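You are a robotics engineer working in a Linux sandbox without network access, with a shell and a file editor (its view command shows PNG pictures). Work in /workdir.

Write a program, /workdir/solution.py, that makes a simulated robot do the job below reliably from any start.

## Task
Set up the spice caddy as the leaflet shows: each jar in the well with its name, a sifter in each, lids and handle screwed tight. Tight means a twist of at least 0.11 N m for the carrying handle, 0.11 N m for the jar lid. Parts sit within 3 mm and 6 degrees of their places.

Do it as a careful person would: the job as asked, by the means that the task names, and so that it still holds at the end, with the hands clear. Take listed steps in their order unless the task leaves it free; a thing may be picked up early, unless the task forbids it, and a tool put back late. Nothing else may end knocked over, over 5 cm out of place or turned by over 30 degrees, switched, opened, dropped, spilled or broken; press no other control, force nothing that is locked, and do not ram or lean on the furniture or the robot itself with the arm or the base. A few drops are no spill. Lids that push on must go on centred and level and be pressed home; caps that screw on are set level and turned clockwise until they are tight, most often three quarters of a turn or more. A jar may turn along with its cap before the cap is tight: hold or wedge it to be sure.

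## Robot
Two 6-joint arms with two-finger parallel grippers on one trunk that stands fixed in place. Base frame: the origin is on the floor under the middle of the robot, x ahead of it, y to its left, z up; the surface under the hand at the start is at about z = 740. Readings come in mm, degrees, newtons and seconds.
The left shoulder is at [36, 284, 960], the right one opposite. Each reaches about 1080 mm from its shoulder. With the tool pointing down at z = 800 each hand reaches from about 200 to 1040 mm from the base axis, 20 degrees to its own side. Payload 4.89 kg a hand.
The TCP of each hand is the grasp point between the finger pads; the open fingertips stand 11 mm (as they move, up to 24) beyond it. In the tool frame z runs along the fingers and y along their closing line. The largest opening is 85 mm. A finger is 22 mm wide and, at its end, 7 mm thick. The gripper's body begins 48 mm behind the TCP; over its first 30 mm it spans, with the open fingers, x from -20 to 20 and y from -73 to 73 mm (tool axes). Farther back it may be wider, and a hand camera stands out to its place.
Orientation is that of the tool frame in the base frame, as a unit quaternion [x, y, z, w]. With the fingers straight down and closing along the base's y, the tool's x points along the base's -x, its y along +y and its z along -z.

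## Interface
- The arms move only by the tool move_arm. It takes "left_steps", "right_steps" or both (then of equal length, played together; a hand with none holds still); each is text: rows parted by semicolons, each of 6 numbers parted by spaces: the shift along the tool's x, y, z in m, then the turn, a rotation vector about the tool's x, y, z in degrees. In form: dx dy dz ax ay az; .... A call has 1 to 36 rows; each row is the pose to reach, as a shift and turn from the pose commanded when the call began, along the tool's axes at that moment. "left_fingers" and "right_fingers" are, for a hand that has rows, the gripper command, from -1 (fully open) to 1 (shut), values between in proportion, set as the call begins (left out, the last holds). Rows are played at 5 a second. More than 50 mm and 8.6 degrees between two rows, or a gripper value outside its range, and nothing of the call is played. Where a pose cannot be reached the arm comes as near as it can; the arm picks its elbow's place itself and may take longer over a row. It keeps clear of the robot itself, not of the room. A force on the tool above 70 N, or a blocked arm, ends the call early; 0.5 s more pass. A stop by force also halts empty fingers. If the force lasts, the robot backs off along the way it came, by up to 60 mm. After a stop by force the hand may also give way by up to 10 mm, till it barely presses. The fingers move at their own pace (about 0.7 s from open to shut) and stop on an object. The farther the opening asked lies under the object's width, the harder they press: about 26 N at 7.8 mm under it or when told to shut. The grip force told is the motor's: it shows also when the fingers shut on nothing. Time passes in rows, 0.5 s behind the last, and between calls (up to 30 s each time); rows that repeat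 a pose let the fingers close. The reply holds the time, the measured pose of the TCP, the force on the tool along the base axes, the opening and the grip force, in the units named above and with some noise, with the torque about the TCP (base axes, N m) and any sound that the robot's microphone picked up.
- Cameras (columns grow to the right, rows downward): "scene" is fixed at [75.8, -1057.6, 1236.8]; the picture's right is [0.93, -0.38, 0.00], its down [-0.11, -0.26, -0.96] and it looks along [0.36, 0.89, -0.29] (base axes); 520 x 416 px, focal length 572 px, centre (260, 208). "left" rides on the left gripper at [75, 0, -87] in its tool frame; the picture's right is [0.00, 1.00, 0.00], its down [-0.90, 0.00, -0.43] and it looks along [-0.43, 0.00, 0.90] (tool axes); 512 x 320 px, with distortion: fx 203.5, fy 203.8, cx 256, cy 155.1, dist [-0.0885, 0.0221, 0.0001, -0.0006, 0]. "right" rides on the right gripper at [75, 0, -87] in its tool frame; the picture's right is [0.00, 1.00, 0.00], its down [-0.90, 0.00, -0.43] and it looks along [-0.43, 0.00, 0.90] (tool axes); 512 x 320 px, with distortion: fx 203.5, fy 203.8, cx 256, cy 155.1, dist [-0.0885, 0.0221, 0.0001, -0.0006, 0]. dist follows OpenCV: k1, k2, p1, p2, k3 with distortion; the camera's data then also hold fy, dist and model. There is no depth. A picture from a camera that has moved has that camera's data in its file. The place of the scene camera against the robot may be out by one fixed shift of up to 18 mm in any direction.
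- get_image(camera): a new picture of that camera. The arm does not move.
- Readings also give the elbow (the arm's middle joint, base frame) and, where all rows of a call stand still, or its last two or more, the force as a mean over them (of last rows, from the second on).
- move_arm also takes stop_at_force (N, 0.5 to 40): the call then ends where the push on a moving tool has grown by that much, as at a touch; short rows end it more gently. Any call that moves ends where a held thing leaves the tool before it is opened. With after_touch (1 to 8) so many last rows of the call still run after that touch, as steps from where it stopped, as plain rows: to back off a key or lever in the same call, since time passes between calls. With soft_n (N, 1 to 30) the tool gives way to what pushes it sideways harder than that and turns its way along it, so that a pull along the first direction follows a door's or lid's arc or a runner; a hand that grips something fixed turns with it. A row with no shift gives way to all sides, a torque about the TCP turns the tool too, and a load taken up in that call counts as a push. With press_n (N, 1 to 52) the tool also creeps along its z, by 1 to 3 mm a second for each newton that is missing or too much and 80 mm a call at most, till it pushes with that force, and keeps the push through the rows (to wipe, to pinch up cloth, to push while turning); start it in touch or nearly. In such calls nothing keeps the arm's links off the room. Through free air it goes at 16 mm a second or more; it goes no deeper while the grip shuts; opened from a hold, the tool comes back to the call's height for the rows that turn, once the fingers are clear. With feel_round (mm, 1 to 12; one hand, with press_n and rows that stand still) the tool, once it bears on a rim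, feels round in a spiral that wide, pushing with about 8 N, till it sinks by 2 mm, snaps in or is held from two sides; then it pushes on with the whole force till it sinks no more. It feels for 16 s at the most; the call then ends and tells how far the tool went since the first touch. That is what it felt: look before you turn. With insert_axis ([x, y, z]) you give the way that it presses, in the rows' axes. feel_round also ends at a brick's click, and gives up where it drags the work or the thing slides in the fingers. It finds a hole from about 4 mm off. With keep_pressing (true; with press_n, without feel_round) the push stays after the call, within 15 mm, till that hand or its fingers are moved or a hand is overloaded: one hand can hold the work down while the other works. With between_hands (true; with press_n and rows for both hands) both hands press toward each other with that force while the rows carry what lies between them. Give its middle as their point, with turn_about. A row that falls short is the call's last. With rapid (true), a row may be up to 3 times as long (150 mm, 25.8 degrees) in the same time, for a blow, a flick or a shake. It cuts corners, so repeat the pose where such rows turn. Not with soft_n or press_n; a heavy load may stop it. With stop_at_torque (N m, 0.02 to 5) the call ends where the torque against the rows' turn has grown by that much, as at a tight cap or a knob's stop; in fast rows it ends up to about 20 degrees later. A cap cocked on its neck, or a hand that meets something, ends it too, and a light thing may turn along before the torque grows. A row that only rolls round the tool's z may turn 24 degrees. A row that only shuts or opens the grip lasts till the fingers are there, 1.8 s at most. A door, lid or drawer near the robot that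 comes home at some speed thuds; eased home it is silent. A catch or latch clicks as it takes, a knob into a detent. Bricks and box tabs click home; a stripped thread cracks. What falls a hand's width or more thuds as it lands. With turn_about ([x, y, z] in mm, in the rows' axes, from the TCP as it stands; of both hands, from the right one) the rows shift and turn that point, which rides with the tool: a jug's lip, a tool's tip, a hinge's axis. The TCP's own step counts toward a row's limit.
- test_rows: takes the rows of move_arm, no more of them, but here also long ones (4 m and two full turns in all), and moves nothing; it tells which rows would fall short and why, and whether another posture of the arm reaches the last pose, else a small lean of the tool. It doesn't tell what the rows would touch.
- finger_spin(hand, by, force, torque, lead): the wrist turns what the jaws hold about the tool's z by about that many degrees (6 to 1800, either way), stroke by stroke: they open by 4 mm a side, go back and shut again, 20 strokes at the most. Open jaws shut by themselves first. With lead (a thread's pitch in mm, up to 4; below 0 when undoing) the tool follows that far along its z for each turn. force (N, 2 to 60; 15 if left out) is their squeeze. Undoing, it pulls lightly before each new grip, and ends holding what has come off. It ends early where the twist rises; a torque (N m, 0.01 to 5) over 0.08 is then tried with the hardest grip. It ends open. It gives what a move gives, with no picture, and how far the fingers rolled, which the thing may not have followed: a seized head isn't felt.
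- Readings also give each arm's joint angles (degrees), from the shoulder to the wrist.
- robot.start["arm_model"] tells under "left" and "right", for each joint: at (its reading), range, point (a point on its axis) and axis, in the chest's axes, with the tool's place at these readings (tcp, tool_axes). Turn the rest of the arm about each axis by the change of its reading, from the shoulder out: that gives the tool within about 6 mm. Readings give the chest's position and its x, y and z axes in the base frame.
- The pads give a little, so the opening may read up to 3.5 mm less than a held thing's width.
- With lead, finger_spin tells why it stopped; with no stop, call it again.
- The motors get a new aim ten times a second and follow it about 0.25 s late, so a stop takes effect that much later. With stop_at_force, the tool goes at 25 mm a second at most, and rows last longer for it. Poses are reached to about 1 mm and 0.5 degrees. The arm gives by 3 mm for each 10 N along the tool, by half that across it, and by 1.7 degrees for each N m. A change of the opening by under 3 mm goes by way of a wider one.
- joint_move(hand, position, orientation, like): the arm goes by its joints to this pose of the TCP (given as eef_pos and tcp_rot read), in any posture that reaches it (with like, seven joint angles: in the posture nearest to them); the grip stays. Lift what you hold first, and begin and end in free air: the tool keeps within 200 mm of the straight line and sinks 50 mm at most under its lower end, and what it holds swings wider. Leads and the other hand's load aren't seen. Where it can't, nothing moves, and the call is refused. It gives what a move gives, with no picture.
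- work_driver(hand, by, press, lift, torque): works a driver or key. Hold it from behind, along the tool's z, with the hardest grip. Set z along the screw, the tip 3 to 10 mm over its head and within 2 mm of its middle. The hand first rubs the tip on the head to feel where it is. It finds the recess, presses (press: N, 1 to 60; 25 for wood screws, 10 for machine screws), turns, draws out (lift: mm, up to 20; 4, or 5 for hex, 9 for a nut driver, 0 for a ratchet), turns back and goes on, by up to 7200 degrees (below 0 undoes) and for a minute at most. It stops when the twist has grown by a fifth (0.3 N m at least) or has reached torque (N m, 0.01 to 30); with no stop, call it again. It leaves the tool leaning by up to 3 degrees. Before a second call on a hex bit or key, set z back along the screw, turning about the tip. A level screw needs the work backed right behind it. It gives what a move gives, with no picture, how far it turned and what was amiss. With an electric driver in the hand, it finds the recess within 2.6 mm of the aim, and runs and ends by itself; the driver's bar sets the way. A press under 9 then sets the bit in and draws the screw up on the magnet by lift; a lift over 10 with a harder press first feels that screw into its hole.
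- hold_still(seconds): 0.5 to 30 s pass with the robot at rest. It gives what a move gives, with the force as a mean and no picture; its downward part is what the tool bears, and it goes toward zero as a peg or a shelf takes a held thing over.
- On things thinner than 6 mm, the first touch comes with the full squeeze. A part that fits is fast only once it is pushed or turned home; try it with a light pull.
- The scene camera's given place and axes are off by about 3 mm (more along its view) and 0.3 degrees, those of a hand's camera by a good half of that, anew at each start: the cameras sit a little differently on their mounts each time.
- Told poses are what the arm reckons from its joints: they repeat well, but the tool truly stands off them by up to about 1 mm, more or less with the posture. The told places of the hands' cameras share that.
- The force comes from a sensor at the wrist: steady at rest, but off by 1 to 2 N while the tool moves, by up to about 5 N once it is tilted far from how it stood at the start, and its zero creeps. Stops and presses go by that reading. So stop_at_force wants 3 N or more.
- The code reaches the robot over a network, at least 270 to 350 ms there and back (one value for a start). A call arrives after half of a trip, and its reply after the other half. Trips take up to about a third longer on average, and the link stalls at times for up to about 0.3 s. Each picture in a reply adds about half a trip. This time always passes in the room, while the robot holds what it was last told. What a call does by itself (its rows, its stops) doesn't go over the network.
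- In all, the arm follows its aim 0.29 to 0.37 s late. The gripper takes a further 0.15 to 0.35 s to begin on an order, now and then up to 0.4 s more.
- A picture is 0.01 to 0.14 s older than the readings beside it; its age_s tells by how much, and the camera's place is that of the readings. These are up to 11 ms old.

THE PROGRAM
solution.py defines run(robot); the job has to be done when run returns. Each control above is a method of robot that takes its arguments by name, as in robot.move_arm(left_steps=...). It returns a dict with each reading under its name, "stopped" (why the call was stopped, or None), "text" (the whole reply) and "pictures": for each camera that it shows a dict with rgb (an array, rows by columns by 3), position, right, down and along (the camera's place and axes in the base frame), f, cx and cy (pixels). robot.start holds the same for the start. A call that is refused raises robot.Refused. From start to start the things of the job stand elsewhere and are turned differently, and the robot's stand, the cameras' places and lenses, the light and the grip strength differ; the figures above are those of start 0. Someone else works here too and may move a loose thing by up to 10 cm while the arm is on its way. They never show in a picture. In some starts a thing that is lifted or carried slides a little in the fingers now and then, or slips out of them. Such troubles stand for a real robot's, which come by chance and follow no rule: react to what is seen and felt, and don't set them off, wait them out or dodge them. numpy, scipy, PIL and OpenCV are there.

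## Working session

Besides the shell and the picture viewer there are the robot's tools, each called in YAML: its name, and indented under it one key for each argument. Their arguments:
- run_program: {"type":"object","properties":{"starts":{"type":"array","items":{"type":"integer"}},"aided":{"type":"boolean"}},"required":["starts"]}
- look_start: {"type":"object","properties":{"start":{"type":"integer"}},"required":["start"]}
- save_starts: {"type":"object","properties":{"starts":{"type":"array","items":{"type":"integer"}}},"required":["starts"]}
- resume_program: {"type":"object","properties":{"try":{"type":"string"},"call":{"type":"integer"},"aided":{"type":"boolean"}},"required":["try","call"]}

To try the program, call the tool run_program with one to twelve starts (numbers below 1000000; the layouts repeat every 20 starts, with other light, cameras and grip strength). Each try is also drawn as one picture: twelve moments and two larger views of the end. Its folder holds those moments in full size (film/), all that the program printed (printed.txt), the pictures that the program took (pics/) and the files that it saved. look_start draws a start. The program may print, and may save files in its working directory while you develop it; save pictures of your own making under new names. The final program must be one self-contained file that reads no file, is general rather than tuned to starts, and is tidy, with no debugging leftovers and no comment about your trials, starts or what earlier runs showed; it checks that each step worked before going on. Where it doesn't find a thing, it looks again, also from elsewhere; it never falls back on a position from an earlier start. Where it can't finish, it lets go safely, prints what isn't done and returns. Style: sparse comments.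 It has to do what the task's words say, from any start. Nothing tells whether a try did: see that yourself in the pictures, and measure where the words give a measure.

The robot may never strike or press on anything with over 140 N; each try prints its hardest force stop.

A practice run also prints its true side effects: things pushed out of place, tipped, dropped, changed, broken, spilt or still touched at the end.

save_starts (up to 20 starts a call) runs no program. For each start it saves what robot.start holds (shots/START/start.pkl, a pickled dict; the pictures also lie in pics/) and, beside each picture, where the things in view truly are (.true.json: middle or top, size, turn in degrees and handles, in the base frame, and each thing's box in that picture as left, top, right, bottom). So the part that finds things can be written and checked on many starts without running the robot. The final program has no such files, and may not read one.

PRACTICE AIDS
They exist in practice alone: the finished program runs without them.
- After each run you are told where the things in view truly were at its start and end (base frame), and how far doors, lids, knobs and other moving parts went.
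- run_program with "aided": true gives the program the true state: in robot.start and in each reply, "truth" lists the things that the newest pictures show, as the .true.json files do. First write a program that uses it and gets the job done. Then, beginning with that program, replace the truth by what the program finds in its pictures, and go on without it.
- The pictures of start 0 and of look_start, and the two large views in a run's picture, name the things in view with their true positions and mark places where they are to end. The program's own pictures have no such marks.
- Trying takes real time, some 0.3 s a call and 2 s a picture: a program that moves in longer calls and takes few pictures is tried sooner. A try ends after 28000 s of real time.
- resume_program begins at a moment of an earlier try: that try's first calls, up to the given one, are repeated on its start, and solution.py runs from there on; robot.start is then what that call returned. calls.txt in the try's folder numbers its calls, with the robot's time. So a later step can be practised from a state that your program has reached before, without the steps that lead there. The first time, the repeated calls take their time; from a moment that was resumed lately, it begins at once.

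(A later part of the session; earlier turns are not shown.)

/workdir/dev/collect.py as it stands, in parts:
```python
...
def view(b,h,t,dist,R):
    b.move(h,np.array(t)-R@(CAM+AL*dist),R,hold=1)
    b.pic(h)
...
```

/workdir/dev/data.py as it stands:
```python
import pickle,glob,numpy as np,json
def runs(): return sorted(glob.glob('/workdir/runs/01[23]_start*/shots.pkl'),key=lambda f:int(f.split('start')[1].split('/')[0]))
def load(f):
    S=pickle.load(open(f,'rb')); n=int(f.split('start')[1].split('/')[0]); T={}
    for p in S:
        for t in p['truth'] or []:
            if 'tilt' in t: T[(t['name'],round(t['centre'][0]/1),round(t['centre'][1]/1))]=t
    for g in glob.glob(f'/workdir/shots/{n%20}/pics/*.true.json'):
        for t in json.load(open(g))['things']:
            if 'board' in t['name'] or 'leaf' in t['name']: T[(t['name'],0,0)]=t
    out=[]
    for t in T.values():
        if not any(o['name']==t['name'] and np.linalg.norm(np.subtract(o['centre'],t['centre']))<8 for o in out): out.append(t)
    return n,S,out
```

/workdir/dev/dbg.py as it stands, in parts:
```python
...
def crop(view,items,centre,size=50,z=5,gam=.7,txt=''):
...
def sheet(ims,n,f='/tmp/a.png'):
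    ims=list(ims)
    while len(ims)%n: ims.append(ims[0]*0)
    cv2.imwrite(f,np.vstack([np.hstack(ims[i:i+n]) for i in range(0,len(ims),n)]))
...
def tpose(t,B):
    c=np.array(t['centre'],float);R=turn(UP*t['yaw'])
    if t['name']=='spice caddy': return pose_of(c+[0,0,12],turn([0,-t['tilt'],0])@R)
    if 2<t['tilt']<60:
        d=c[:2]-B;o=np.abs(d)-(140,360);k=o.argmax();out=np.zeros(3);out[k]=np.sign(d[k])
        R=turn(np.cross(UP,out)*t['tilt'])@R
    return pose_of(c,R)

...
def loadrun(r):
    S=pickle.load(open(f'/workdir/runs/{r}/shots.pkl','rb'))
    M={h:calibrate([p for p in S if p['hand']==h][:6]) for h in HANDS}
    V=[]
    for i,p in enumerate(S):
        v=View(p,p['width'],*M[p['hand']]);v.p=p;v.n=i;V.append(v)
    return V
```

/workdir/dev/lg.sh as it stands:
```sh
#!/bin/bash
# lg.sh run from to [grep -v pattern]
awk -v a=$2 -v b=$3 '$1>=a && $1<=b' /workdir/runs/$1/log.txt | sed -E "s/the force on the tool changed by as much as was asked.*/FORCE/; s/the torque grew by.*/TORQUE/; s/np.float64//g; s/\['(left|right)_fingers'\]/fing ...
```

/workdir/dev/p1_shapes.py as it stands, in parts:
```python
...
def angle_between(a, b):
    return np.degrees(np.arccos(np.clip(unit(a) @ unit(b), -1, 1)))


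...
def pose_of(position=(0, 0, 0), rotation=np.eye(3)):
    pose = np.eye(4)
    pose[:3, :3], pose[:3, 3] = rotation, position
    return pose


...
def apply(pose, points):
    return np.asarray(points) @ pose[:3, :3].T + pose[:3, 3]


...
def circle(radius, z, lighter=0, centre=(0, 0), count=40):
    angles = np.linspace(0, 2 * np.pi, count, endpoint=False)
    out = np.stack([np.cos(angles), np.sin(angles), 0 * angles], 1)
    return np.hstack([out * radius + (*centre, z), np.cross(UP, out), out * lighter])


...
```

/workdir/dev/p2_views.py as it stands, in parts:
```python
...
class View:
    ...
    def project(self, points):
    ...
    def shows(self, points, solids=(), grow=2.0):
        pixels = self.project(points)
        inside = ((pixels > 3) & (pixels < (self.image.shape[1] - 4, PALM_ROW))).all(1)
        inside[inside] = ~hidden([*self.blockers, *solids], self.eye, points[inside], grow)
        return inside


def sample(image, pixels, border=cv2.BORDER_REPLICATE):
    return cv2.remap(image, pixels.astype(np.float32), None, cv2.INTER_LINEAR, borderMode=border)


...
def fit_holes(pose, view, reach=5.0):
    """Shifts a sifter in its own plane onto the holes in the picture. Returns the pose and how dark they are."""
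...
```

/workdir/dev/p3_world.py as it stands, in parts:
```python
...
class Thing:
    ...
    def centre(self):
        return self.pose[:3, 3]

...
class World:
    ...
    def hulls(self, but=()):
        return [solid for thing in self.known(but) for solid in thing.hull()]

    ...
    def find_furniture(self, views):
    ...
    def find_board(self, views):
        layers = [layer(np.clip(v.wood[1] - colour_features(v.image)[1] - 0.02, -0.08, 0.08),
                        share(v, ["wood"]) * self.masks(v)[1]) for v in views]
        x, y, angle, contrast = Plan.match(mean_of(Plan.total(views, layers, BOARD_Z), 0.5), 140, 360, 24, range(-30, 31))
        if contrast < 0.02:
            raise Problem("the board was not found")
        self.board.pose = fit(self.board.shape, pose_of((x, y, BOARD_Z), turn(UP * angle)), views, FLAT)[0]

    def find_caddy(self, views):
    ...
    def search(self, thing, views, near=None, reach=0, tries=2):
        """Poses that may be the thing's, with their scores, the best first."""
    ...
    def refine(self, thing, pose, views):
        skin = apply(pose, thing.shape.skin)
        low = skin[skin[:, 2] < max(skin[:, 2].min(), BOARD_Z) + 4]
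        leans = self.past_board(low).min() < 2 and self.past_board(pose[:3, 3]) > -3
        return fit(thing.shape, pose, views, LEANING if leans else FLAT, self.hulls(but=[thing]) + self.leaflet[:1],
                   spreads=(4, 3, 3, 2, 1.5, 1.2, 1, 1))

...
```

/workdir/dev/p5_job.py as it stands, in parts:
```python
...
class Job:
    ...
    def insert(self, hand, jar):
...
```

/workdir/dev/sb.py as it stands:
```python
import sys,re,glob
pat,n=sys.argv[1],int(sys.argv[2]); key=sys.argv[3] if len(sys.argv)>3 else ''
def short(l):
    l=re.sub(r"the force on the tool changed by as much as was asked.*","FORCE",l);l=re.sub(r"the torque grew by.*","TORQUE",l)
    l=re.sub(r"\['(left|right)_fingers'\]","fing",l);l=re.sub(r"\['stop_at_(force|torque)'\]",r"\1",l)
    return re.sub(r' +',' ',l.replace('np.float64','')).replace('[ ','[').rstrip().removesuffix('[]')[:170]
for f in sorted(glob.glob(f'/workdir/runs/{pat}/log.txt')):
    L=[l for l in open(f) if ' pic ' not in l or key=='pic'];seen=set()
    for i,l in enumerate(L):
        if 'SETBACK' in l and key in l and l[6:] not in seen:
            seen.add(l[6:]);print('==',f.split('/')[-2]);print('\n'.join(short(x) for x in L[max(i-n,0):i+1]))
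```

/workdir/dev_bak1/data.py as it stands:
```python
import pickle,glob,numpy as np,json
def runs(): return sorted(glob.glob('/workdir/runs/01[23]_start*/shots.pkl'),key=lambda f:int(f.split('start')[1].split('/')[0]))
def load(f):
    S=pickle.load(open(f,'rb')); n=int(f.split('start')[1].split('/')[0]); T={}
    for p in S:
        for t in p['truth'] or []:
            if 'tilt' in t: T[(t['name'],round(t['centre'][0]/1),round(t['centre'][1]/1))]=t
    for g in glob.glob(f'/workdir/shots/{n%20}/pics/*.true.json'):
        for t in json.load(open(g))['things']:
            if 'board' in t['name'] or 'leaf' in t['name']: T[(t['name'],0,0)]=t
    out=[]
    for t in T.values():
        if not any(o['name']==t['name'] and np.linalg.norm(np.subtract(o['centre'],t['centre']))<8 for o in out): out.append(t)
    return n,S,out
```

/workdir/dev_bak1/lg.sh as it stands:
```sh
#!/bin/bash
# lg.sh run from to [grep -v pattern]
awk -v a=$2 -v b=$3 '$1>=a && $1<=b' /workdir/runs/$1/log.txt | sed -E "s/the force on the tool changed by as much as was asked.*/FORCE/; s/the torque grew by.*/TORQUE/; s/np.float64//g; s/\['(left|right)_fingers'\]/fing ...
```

View /tmp/a.png

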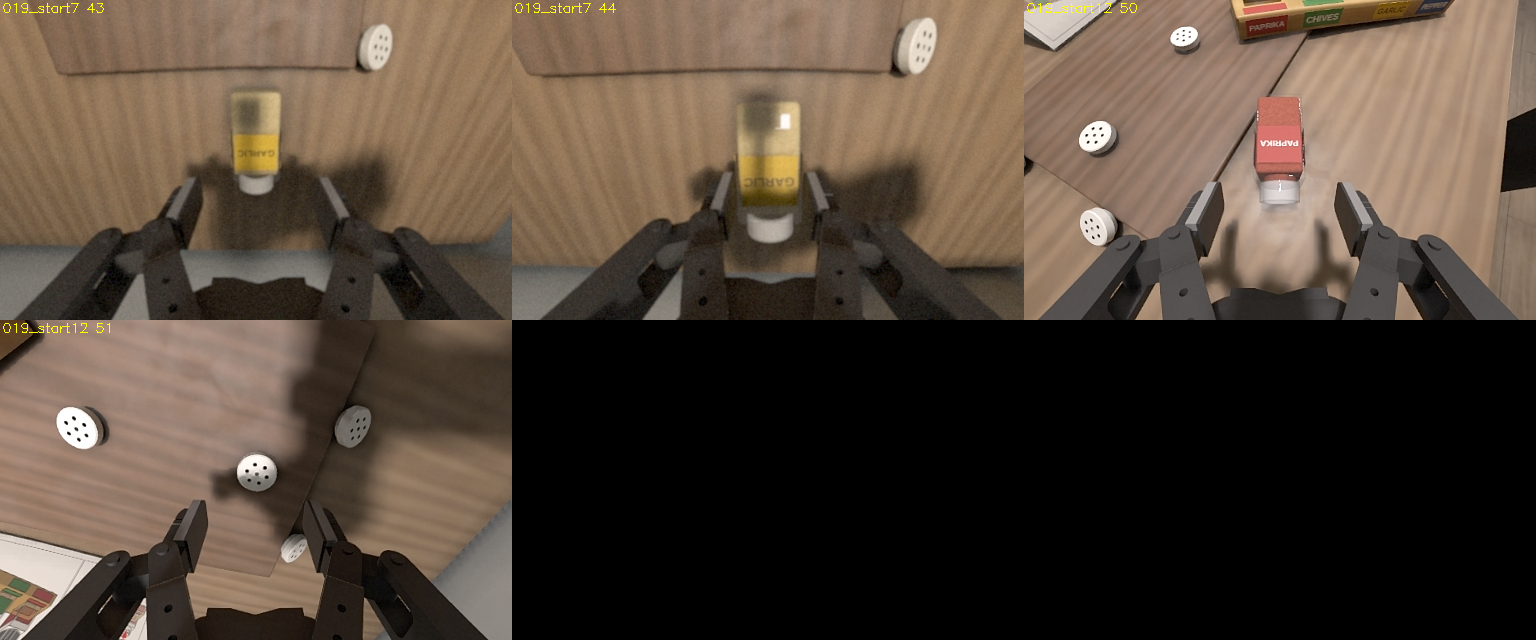

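```bash
cd /workdir; python3 - <<'E'
import json,glob,numpy as np
for n in range(20):
    T={}
    for g in glob.glob(f'shots/{n}/pics/*.true.json'):
        for t in json.load(open(g))['things']: T[t['name']]=t
    c=T['spice caddy'];b=T['short walnut board']
    print(n,c['centre'],c['yaw'],'tilt',c['tilt'],'on board by',c['centre'][0]-b['centre'][0]+140,'leaf',T.get('spice caddy leaflet',{}).get('centre'),[ (k,v['centre'][:2]) for k,v in T.items() if not any(s in k for s in('jar','caddy','board','sifter','handle'))] if n<3 else '')
E
python3 dev/sb.py '019_start[28]' 4 "out of reach" | cut -c1-250;  dev/lg.sh 019_start14 196 206 pic 150; dev/lg.sh 019_start14 318 376 "pic|fing" 150
```

```text
0 [575.0, 75.0, 775.0] -90.0 tilt 0 on board by 80.0 leaf [907.0, 126.0, 873.0] []
1 [625.0, 75.0, 775.0] -90.0 tilt 0 on board by 80.0 leaf [962.0, 71.0, 873.0] []
2 [516.0, 30.0, 771.0] 19.0 tilt 3 on board by -29.0 leaf None []
3 [544.0, -36.0, 772.0] 175.0 tilt 3 on board by -1.0 leaf None 
4 [597.0, -18.0, 773.0] -123.0 tilt 3 on board by 19.0 leaf None 
5 [575.0, 75.0, 775.0] -90.0 tilt 0 on board by 80.0 leaf [906.0, 141.0, 873.0] 
6 [523.0, 73.0, 771.0] -18.0 tilt 3 on board by -22.0 leaf None 
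7 [540.0, 51.0, 772.0] -146.0 tilt 3 on board by -5.0 leaf [961.0, 28.0, 873.0] 
8 [675.0, -25.0, 775.0] -90.0 tilt 0 on board by 80.0 leaf None 
9 [599.0, -29.0, 775.0] 93.0 tilt 0 on board by 104.0 leaf None 
10 [625.0, -25.0, 775.0] -90.0 tilt 0 on board by 80.0 leaf None 
11 [625.0, 75.0, 775.0] -90.0 tilt 0 on board by 80.0 leaf None 
12 [521.0, 104.0, 771.0] -138.0 tilt 3 on board by -24.0 leaf [949.0, 142.0, 873.0] 
13 [486.0, 94.0, 772.0] 48.0 tilt 4 on board by -9.0 leaf None 
14 [489.0, 66.0, 772.0] -156.0 tilt 3 on board by -6.0 leaf [901.0, 46.0, 873.0] 
15 [602.0, 46.0, 773.0] -117.0 tilt 4 on board by 7.0 leaf None 
16 [475.0, 30.0, 771.0] 176.0 tilt 3 on board by -20.0 leaf None 
17 [552.0, 147.0, 775.0] -96.0 tilt 0 on board by 7.0 leaf None 
18 [675.0, 125.0, 775.0] -90.0 tilt 0 on board by 80.0 leaf None 
19 [545.0, -32.0, 773.0] 144.0 tilt 2 on board by 0.0 leaf None 
== 019_start2
 538 right fing [400.1 13.0 1029.9] F [0.1 -1.1 0.3] Tz -0.010 w 85.0 0.1 
 540 right fing [477.8 82.4 1029.3] F [-0.8 -0.4 -0.2] Tz -0.030 w 85.0 0.1 
 543 right fing [478.0 -57.5 1029.5] F [0.0 0.3 0.8] Tz 0.000 w 85.0 0.0 
 546 right fing [402.8 269.0 1031.7] F [-0.8 -1.1 -0.3] Tz -0.020 w 85.0 0.0 ['right hand out of reach, approached as far as the arm can: row 8 (row 8: the arm would meet
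 546 SETBACK the right arm was stopped (out of reach)
== 019_start8
 531 right fing [696.8 172.4 1029.9] F [-1.2 -0.4 -0.8] Tz 0.000 w 85.0 0.1 
 534 right fing [696.6 31.6 1030.1] F [0.0 0.2 -0.2] Tz 0.000 w 85.0 0.1 
 537 right fing [665.8 306.5 1029.9] F [-1.0 0.0 -1.3] Tz -0.030 w 85.0 0.1 
 539 right fing [674.5 310.1 1029.3] F [-0.8 0.6 -0.8] Tz -0.040 w 85.0 0.1 ['right hand out of reach, approached as far as the arm can: row 1 (row 1: joint 3 at its end 
 539 SETBACK the right arm was stopped (out of reach)
 198 left force [438.5 46.4 849.7] F [-0.3 0.2 0.5] Tz 0.010 w 44.0 36.4 ["13 : FORCE
 198 track_caddy [0.2 -0.1 0.5] [0.1 -0.2 0.0] 0.79 247
 198 rocked -0.4 -0.3
 198 insert garlic jar [-0.6 0.0 0.0] short -0.4
 201 left fing [438.5 46.4 849.8] F [0.1 0.3 0.1] Tz 0.010 w 55.9 0.0 
 203 track_caddy [-0.0 -0.3 0.5] [0.1 -0.3 0.0] 0.68 734
 203 seated garlic jar [-0.3 0.3 -1.0] [-0.0 0.1 0.1] 0.61
 203 TRUE seated garlic jar [439.0, 47.0, 806.0] err [1.8 -0.4 1.2] tilt 3.2/3 yaw 23.4/113
 203 SETBACK the chives jar cannot be reached
 206 SETBACK the chives jar cannot be reached
 320 plan_place sifter clear 13.4
 326 track_caddy [-0.1 -0.3 -0.9] [0.0 -1.1 0.2] 0.67 532
 326 TRUE hover caddy [488.0, 67.0, 772.0] err [1.6 -0.6 0.8] tilt 3.9/3 yaw -156.3/-157
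 326 grip sifter [-1.3 0.0 0.0] [0.0 0.0 0.0] ['1.35', '1.41', '1.50'] 0
 326 TRUE held sifter [530.0, 88.0, 915.0] err [0.4 -2.2 -0.6] tilt 2.4/2 yaw -136.1/68
 326 plan_place sifter clear 14.6
 332 left force [529.5 87.4 881.7] F [0.1 0.1 1.0] Tz 0.020 w 35.1 36.4 
 332 track_caddy [-0.4 -0.2 -1.0] [0.0 0.2 0.2] 0.61 497
 332 rocked -6.0 1.1
 332 insert sifter [-0.6 0.0 0.0] short -5.9
 336 track_caddy [0.1 -0.1 0.2] [0.0 0.0 0.0] 0.60 709
 336 seated sifter [-3.0 -2.7 0.0] [-0.0 -0.0 0.0] 0.04
 336 TRUE seated sifter [530.0, 90.0, 768.0] err [2.9 0.7 95.8] tilt 3.9/3 yaw -136.3/69
 336 SETBACK the sifter does not sit in its place
 345 track sifter [0.9 -0.2 0.0] 0.42
 349 left force [572.1 361.9 783.0] F [0.0 0.0 0.5] Tz 0.020 w 61.6 0.1 
 352 plan_place sifter clear 6.0
 358 track_caddy [-0.1 -0.2 -0.5] [0.0 0.0 0.1] 0.64 516
 358 TRUE hover caddy [488.0, 67.0, 772.0] err [1.6 -0.9 0.6] tilt 3.9/3 yaw -156.2/-157
 358 grip sifter [-0.5 0.0 0.0] [0.0 -0.0 -0.0] ['1.39', '1.46', '1.55'] 0
 358 TRUE held sifter [527.0, 87.0, 914.0] err [0.4 -1.0 0.1] tilt 3.9/4 yaw -126.1/-6
 358 plan_place sifter clear 6.0
 364 left force [528.7 86.6 881.1] F [0.0 0.0 0.6] Tz 0.020 w 34.8 36.5 
 364 track_caddy [-0.2 0.4 -0.9] [-0.0 0.0 -0.0] 0.61 486
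 364 rocked -6.0 0.9
 364 insert sifter [-0.6 0.0 0.0] short -6.0
 366 plan_place sifter clear 6.0
 369 track_caddy [0.1 0.3 -0.2] [-0.0 -0.0 -0.1] 0.63 515
 369 TRUE hover caddy [488.0, 67.0, 772.0] err [1.8 -0.6 0.4] tilt 4.0/3 yaw -156.3/-157
 369 grip sifter [-0.0 -0.0 0.0] [-0.0 -0.0 -0.0] ['1.38', '1.47', '1.50'] 0
 369 TRUE held sifter [528.0, 88.0, 914.0] err [0.4 -1.1 0.9] tilt 4.0/4 yaw -125.9/-6
 369 plan_place sifter clear 6.0
 374 left force [528.8 87.0 880.0] F [0.0 0.4 0.7] Tz 0.020 w 34.8 36.2 
 374 track_caddy [-0.0 -0.2 -0.5] [0.0 0.0 0.1] 0.62 482
 374 rocked -6.0 0.5
 374 insert sifter [-0.6 0.0 0.0] short -6.0
 376 SETBACK the sifter does not go in
```

```bash
cd /workdir; grep -h found runs/019_start14/log.txt | cut -c1-400; dev/lg.sh 019_start17 100 275 "pic|fing|force|plan|pick| track " 130 | grep -vE "held|grip" | tail -28; cat > /tmp/h.py <<'E'
import sys; sys.path.insert(0,"/workdir/dev")
from dbg import *
V=loadrun('019_start14')
w=World();w.find_furniture(V[:12]);w.find_board(V[:12]);w.find_caddy(V[:12])
p3_world.VERBOSE=True
w.search(w.jars[2],V[:12],tries=3)
E
python3 /tmp/h.py
```

```text
   20 found [('caddy', [490, 66, 785], 3), ('pepper jar', [621, -101, 802], 0), ('garlic jar', [752, 185, 802], 0), ('chives jar', [849, 90, 762], 90), ('paprika jar', [705, -88, 802], 0), ('handle', [789, -241, 815], 0), ('sifter', [498, 275, 759], 1), ('sifter', [535, 212, 759], 0), ('sifter', [714, 349, 759], 0), ('sifter', [572, 363, 759], 0), ('lid', [487, -277, 760], 23), ('lid', [484, -102,
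 146 right torque [552.4 147.9 933.8] F [0.6 0.7 0.0] Tz -0.240 w 31.6 32.0 ['3 : TORQUE
 146 turned 1082 True
 152 track_caddy [0.6 0.1 -0.1] [0.0 -0.0 0.0] 0.61 600
 152 TRUE screwed caddy [552.0, 148.0, 775.0] err [0.4 -0.5 0.8] tilt 0.1/0 yaw -96.3/-96
 152 seated handle [-0.0 0.3 -0.8] [-0.1 0.0 -0.0] 0.53
 152 TRUE seated handle [552.0, 148.0, 863.0] err [0.8 -0.6 -1.0] tilt 0.2/0 yaw -6.3/30
 176 track_caddy [0.4 0.9 0.7] [-0.0 0.0 -0.2] 0.77 266
 176 TRUE hover caddy [552.0, 148.0, 775.0] err [0.8 0.4 1.5] tilt 0.1/0 yaw -96.5/-96
 183 insert garlic jar [-0.6 0.0 0.0] short -0.9
 186 track_caddy [-0.0 0.3 -0.2] [-0.1 0.0 0.1] 0.68 735
 186 seated garlic jar [-0.4 0.5 -1.2] [-0.0 0.0 0.2] 0.65
 186 TRUE seated garlic jar [547.0, 96.0, 812.0] err [0.6 1.4 -0.3] tilt 0.1/0 yaw 83.8/-96
 213 track_caddy [-0.1 -2.4 -0.2] [0.3 -0.3 0.2] 0.59 314
 213 TRUE hover caddy [552.0, 148.0, 775.0] err [0.8 -1.7 1.1] tilt 0.4/0 yaw -96.2/-96
 220 insert chives jar [-0.6 0.0 0.0] short -0.4
 223 track_caddy [0.1 0.4 0.2] [-0.3 0.4 -0.0] 0.55 784
 223 seated chives jar [0.2 0.2 -0.7] [0.0 0.1 0.1] 0.58
 223 TRUE seated chives jar [559.0, 199.0, 812.0] err [-0.3 -0.8 0.0] tilt 0.2/0 yaw -96.1/174
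 246 forget sifter [684.3 322.9 759.0]
 246 track_caddy [1.0 1.2 -0.7] [-0.3 0.1 -0.3] 0.60 826
 246 TRUE hover caddy [552.0, 148.0, 775.0] err [1.8 -0.2 0.6] tilt 0.4/0 yaw -96.5/-96
 253 insert pepper jar [-0.6 0.0 0.0] short -0.8
 257 track_caddy [-7.2 -0.3 -4.7] [1.1 -0.3 0.2] 0.28 1128
 257 seated pepper jar [-0.2 -0.6 -0.5] [0.0 0.0 -0.2] 0.11
 257 TRUE seated pepper jar [525.0, 22.0, 807.0] err [14.1 1.0 5.2] tilt 0.4/13 yaw -6.6/-6
 257 SETBACK the pepper jar does not sit in its place
 267 search pepper jar [-1.3 7.3 -50.0] 0.13
 267 SETBACK the pepper jar cannot be reached
     chives jar [ 513.15 -210.40  774.00] [-0.30 -0.95 -0.00] 0.42 0.20 1393
     chives jar [ 518.30 -211.12  802.04] [0.00 0.00 1.00] 0.67 0.46 1559
     chives jar [ 518.31 -211.21  802.05] [-0.00  0.00  1.00] 0.68 0.49 1540
     chives jar [848.74  89.89 762.00] [-0.17 -0.99 -0.00] 0.81 0.47 130
     chives jar [854.94  95.94 790.00] [-0.00  0.00  1.00] 0.84 0.24 647
     chives jar [856.20  97.38 790.00] [ 0.00 -0.00  1.00] 0.84 0.23 630
     chives jar [859.23 -54.43 762.00] [ 0.27  0.96 -0.00] 0.51 0.00 0
     chives jar [842.64 -32.17 790.00] [-0.00  0.00  1.00] 0.53 0.13 1001
     chives jar [845.11 -38.20 790.00] [0.00 0.00 1.00] 0.51 0.13 853
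```

View /workdir/runs/019_start17/film.png

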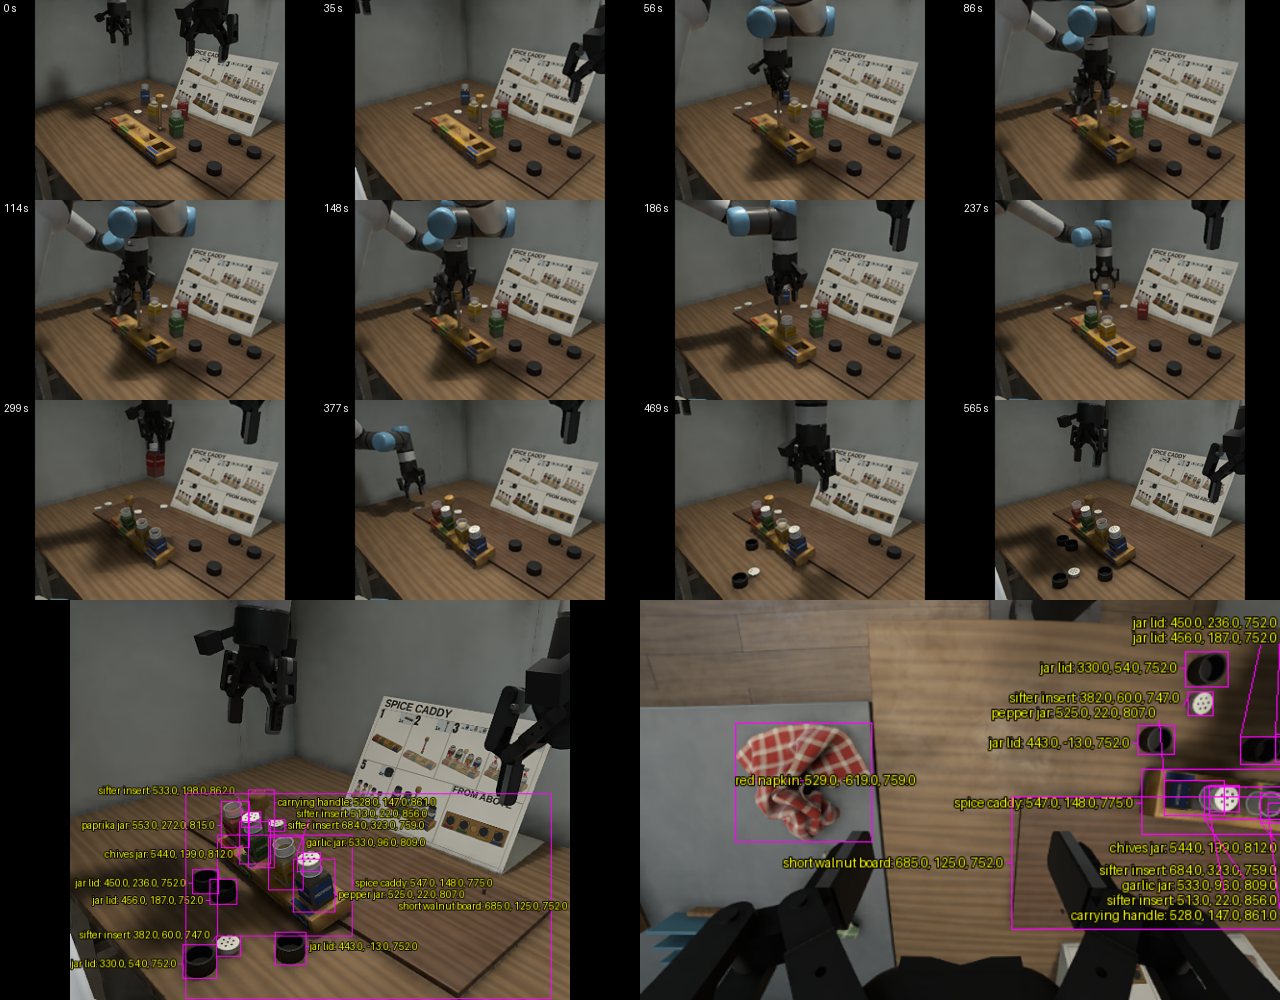

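```bash
cd /workdir/dev; cat > cases.py <<'E'
from dbg import *
import glob,os
def cases(pat='019*'):
    for f in sorted(glob.glob(f'/workdir/runs/{pat}/cases.pkl')):
        r=f.split('/')[-2];V=loadrun(r)
        base=World();base.find_furniture(V[:12]);base.find_board(V[:12])
        for i,c in enumerate(pickle.load(open(f,'rb'))):
            if not c['truth'] or c['truth']['centre'][2]<700: continue
            w=copy.deepcopy(base);w.caddy.pose=c['caddy']
            for p,(a,b) in zip(w.parts,c['state']): p.pose,p.seat=a,b
            yield f'{r[9:]}.{i}',w,w.parts[c['part']],V[c['shots'][0]:c['shots'][1]],c['truth']
if __name__=='__main__':
    C=list(cases());pickle.dump(C,open('/tmp/cases.pkl','wb'))
E
python3 cases.py; cat > /tmp/h.py <<'E'
import sys; sys.path.insert(0,"/workdir/dev")
from dbg import *
ims=[]
for n,w,p,V,t in pickle.load(open('/tmp/cases.pkl','rb')):
    if p.kind in('lid','sifter'):
        c=np.array(t['centre']);W=sorted([v for v in V if v.shows(c[None],w.hulls())[0]],key=lambda v:np.linalg.norm(v.eye-c))
        if W: ims.append((p.kind,t['tilt'],crop(W[0],[],c,31,3.5,gam=.55,txt=f"{n} {t['tilt']} z{c[2]:.0f}")))
sheet([i[2] for i in sorted(ims,key=lambda i:i[:2])],8)
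E
python3 /tmp/h.py && echo ok
```

```text
ok
```

View /tmp/a.png

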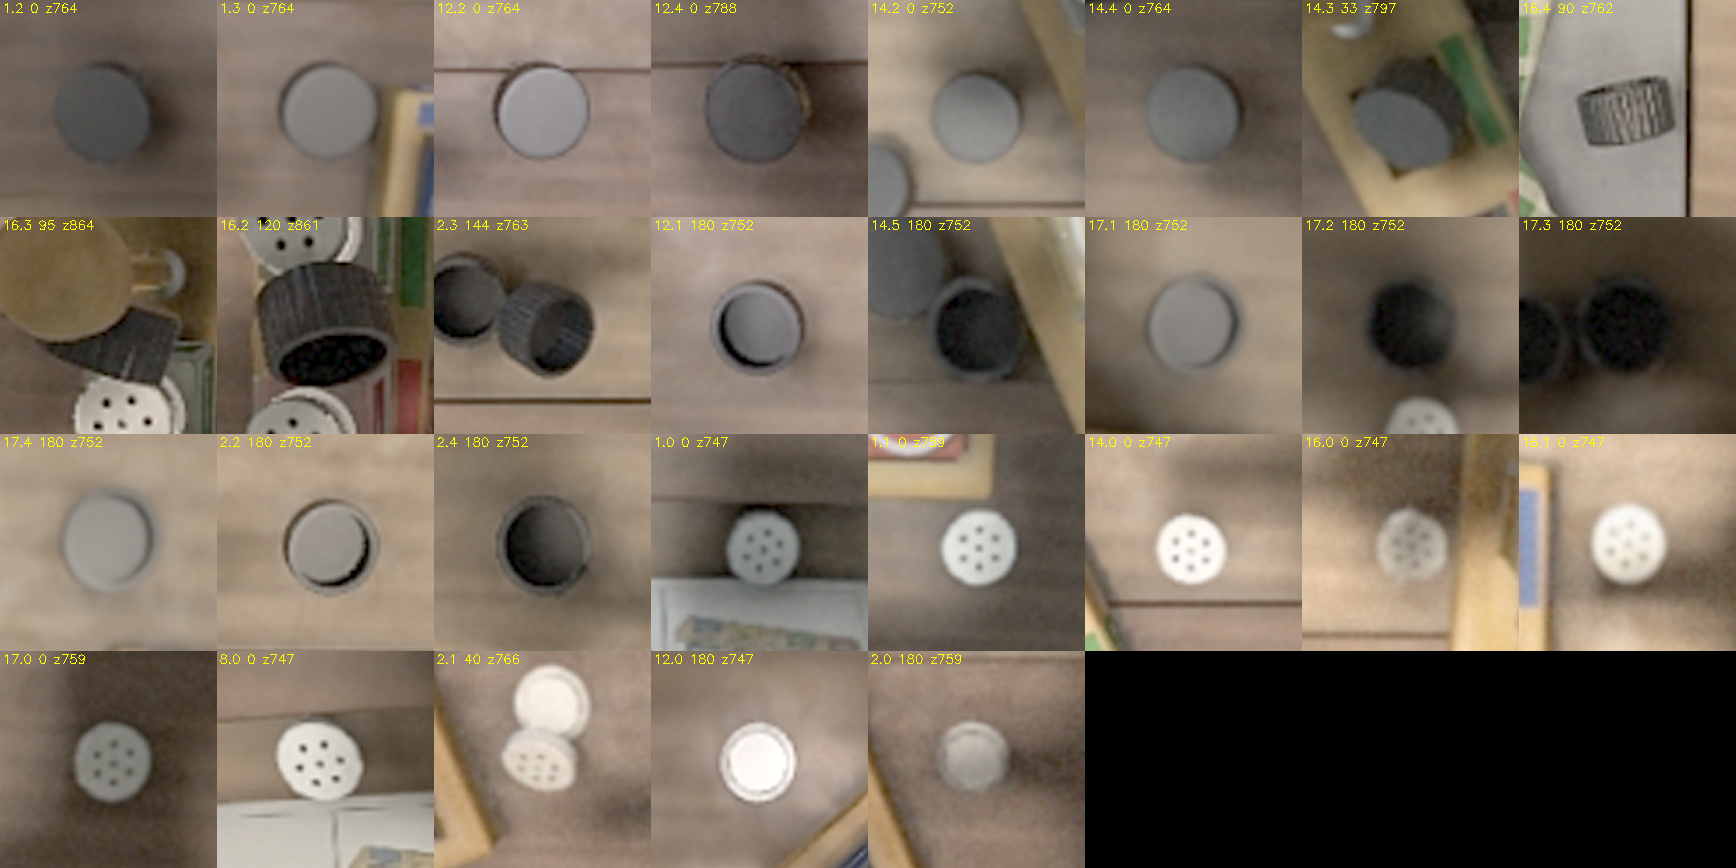

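```bash
cd /workdir/dev; cat > /tmp/pre.py <<'E'
import sys; sys.path.insert(0,"/workdir/dev")
from dbg import *
import glob,re
out=[]
for f in sorted(glob.glob('/workdir/runs/01[69]_*')):
    r=f.split('/')[-1];V=loadrun(r);w=World();w.find_furniture(V[:12]);w.find_board(V[:12])
    for l in open(f+'/log.txt'):
        if ' pic ' in l: n=int(l.split()[2])
        m=re.search(r'TRUE pick (lid|sifter) (\[.*?\]) .*tilt \S+/(\d+)',l)
        if m:
            t=dict(name='',centre=eval(m[2]),tilt=int(m[3]),yaw=0);p=(w.lids if m[1]=='lid' else w.sifters)[0]
            pose,a,c=w.refine(p,tpose(t,w.board.centre[:2]),[V[n]]);out.append((r,n,m[1],t['tilt'],pose,V[n]))
pickle.dump(out,open('/tmp/pre.pkl','wb'));print(len(out))
E
python3 /tmp/pre.py; cat > /tmp/h.py <<'E'
import sys; sys.path.insert(0,"/workdir/dev")
from dbg import *
def hollow(pose,view):
    light=np.log(view.image.mean(2)+10)
    rim,inner=(np.mean([sample(light,view.project(apply(pose,circle(r,12,count=96)[:,:3]))[None])[0] for r in radii],0) for radii in ((19.7,20.2,20.7),(15.5,16.5,17.5)))
    return np.sort((rim-inner).reshape(12,-1).mean(1))[-3]
D=collections.defaultdict(list)
for r,n,k,tilt,pose,v in pickle.load(open('/tmp/pre.pkl','rb')):
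    ang=angle_between(pose[:3,2],v.eye-pose[:3,3])
    if ang<55: D[k].append(hollow(pose,v) if k=='lid' else fit_holes(pose,v,2)[1])
for k in D: print(k,len(D[k]),np.percentile(D[k],[0,5,50,95,100]))
for n,w,p,V,t in pickle.load(open('/tmp/cases.pkl','rb')):
    if p.kind in('lid','sifter') and t['tilt'] in (0,180):
        c=np.array(t['centre']);W=sorted([v for v in V if v.shows(apply(pose_of(c),circle(20,12)[:,:3]),w.hulls()).all()],key=lambda v:np.linalg.norm(v.eye-c))[:3]
        P=[w.refine(p,pose_of(c),[v])[0] for v in W]
        print(n,p.kind,t['tilt'],np.array([hollow(q,v) if p.kind=='lid' else fit_holes(q,v,2)[1] for q,v in zip(P,W)]))
E
python3 /tmp/h.py | sort -k2,3 -s
```

```text
156
lid 70 [-0.11 -0.06  0.09  0.19  0.22]
sifter 82 [0.42 0.46 0.73 0.97 1.16]
1.2 lid 0 [0.01 0.05 0.04]
1.3 lid 0 [-0.01 -0.01 -0.00]
1.4 lid 0 [ 0.04 -0.03  0.07]
12.2 lid 0 [0.07 0.00 0.06]
12.4 lid 0 [0.00 0.08 0.07]
14.2 lid 0 [-0.05 -0.00 -0.01]
14.4 lid 0 [-0.05 -0.02  0.00]
12.1 lid 180 [1.45 1.41 1.41]
14.5 lid 180 []
17.1 lid 180 [0.44 0.45 0.52]
17.2 lid 180 [0.62 0.33 0.49]
17.3 lid 180 [0.35 0.67 0.52]
17.4 lid 180 [0.40 0.74 1.05]
2.2 lid 180 [1.50 1.39 1.51]
2.4 lid 180 [1.38 0.47 0.08]
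1.0 sifter 0 [0.14 0.13 0.07]
1.1 sifter 0 []
14.0 sifter 0 [0.12 0.09 0.12]
16.0 sifter 0 [0.05 0.07 0.05]
16.1 sifter 0 [0.07 0.09 0.06]
17.0 sifter 0 [0.15 0.15 0.09]
8.0 sifter 0 [0.28 0.15 0.14]
12.0 sifter 180 [0.00 0.00 0.00]
2.0 sifter 180 [ 0.00  0.00 -0.00]
```

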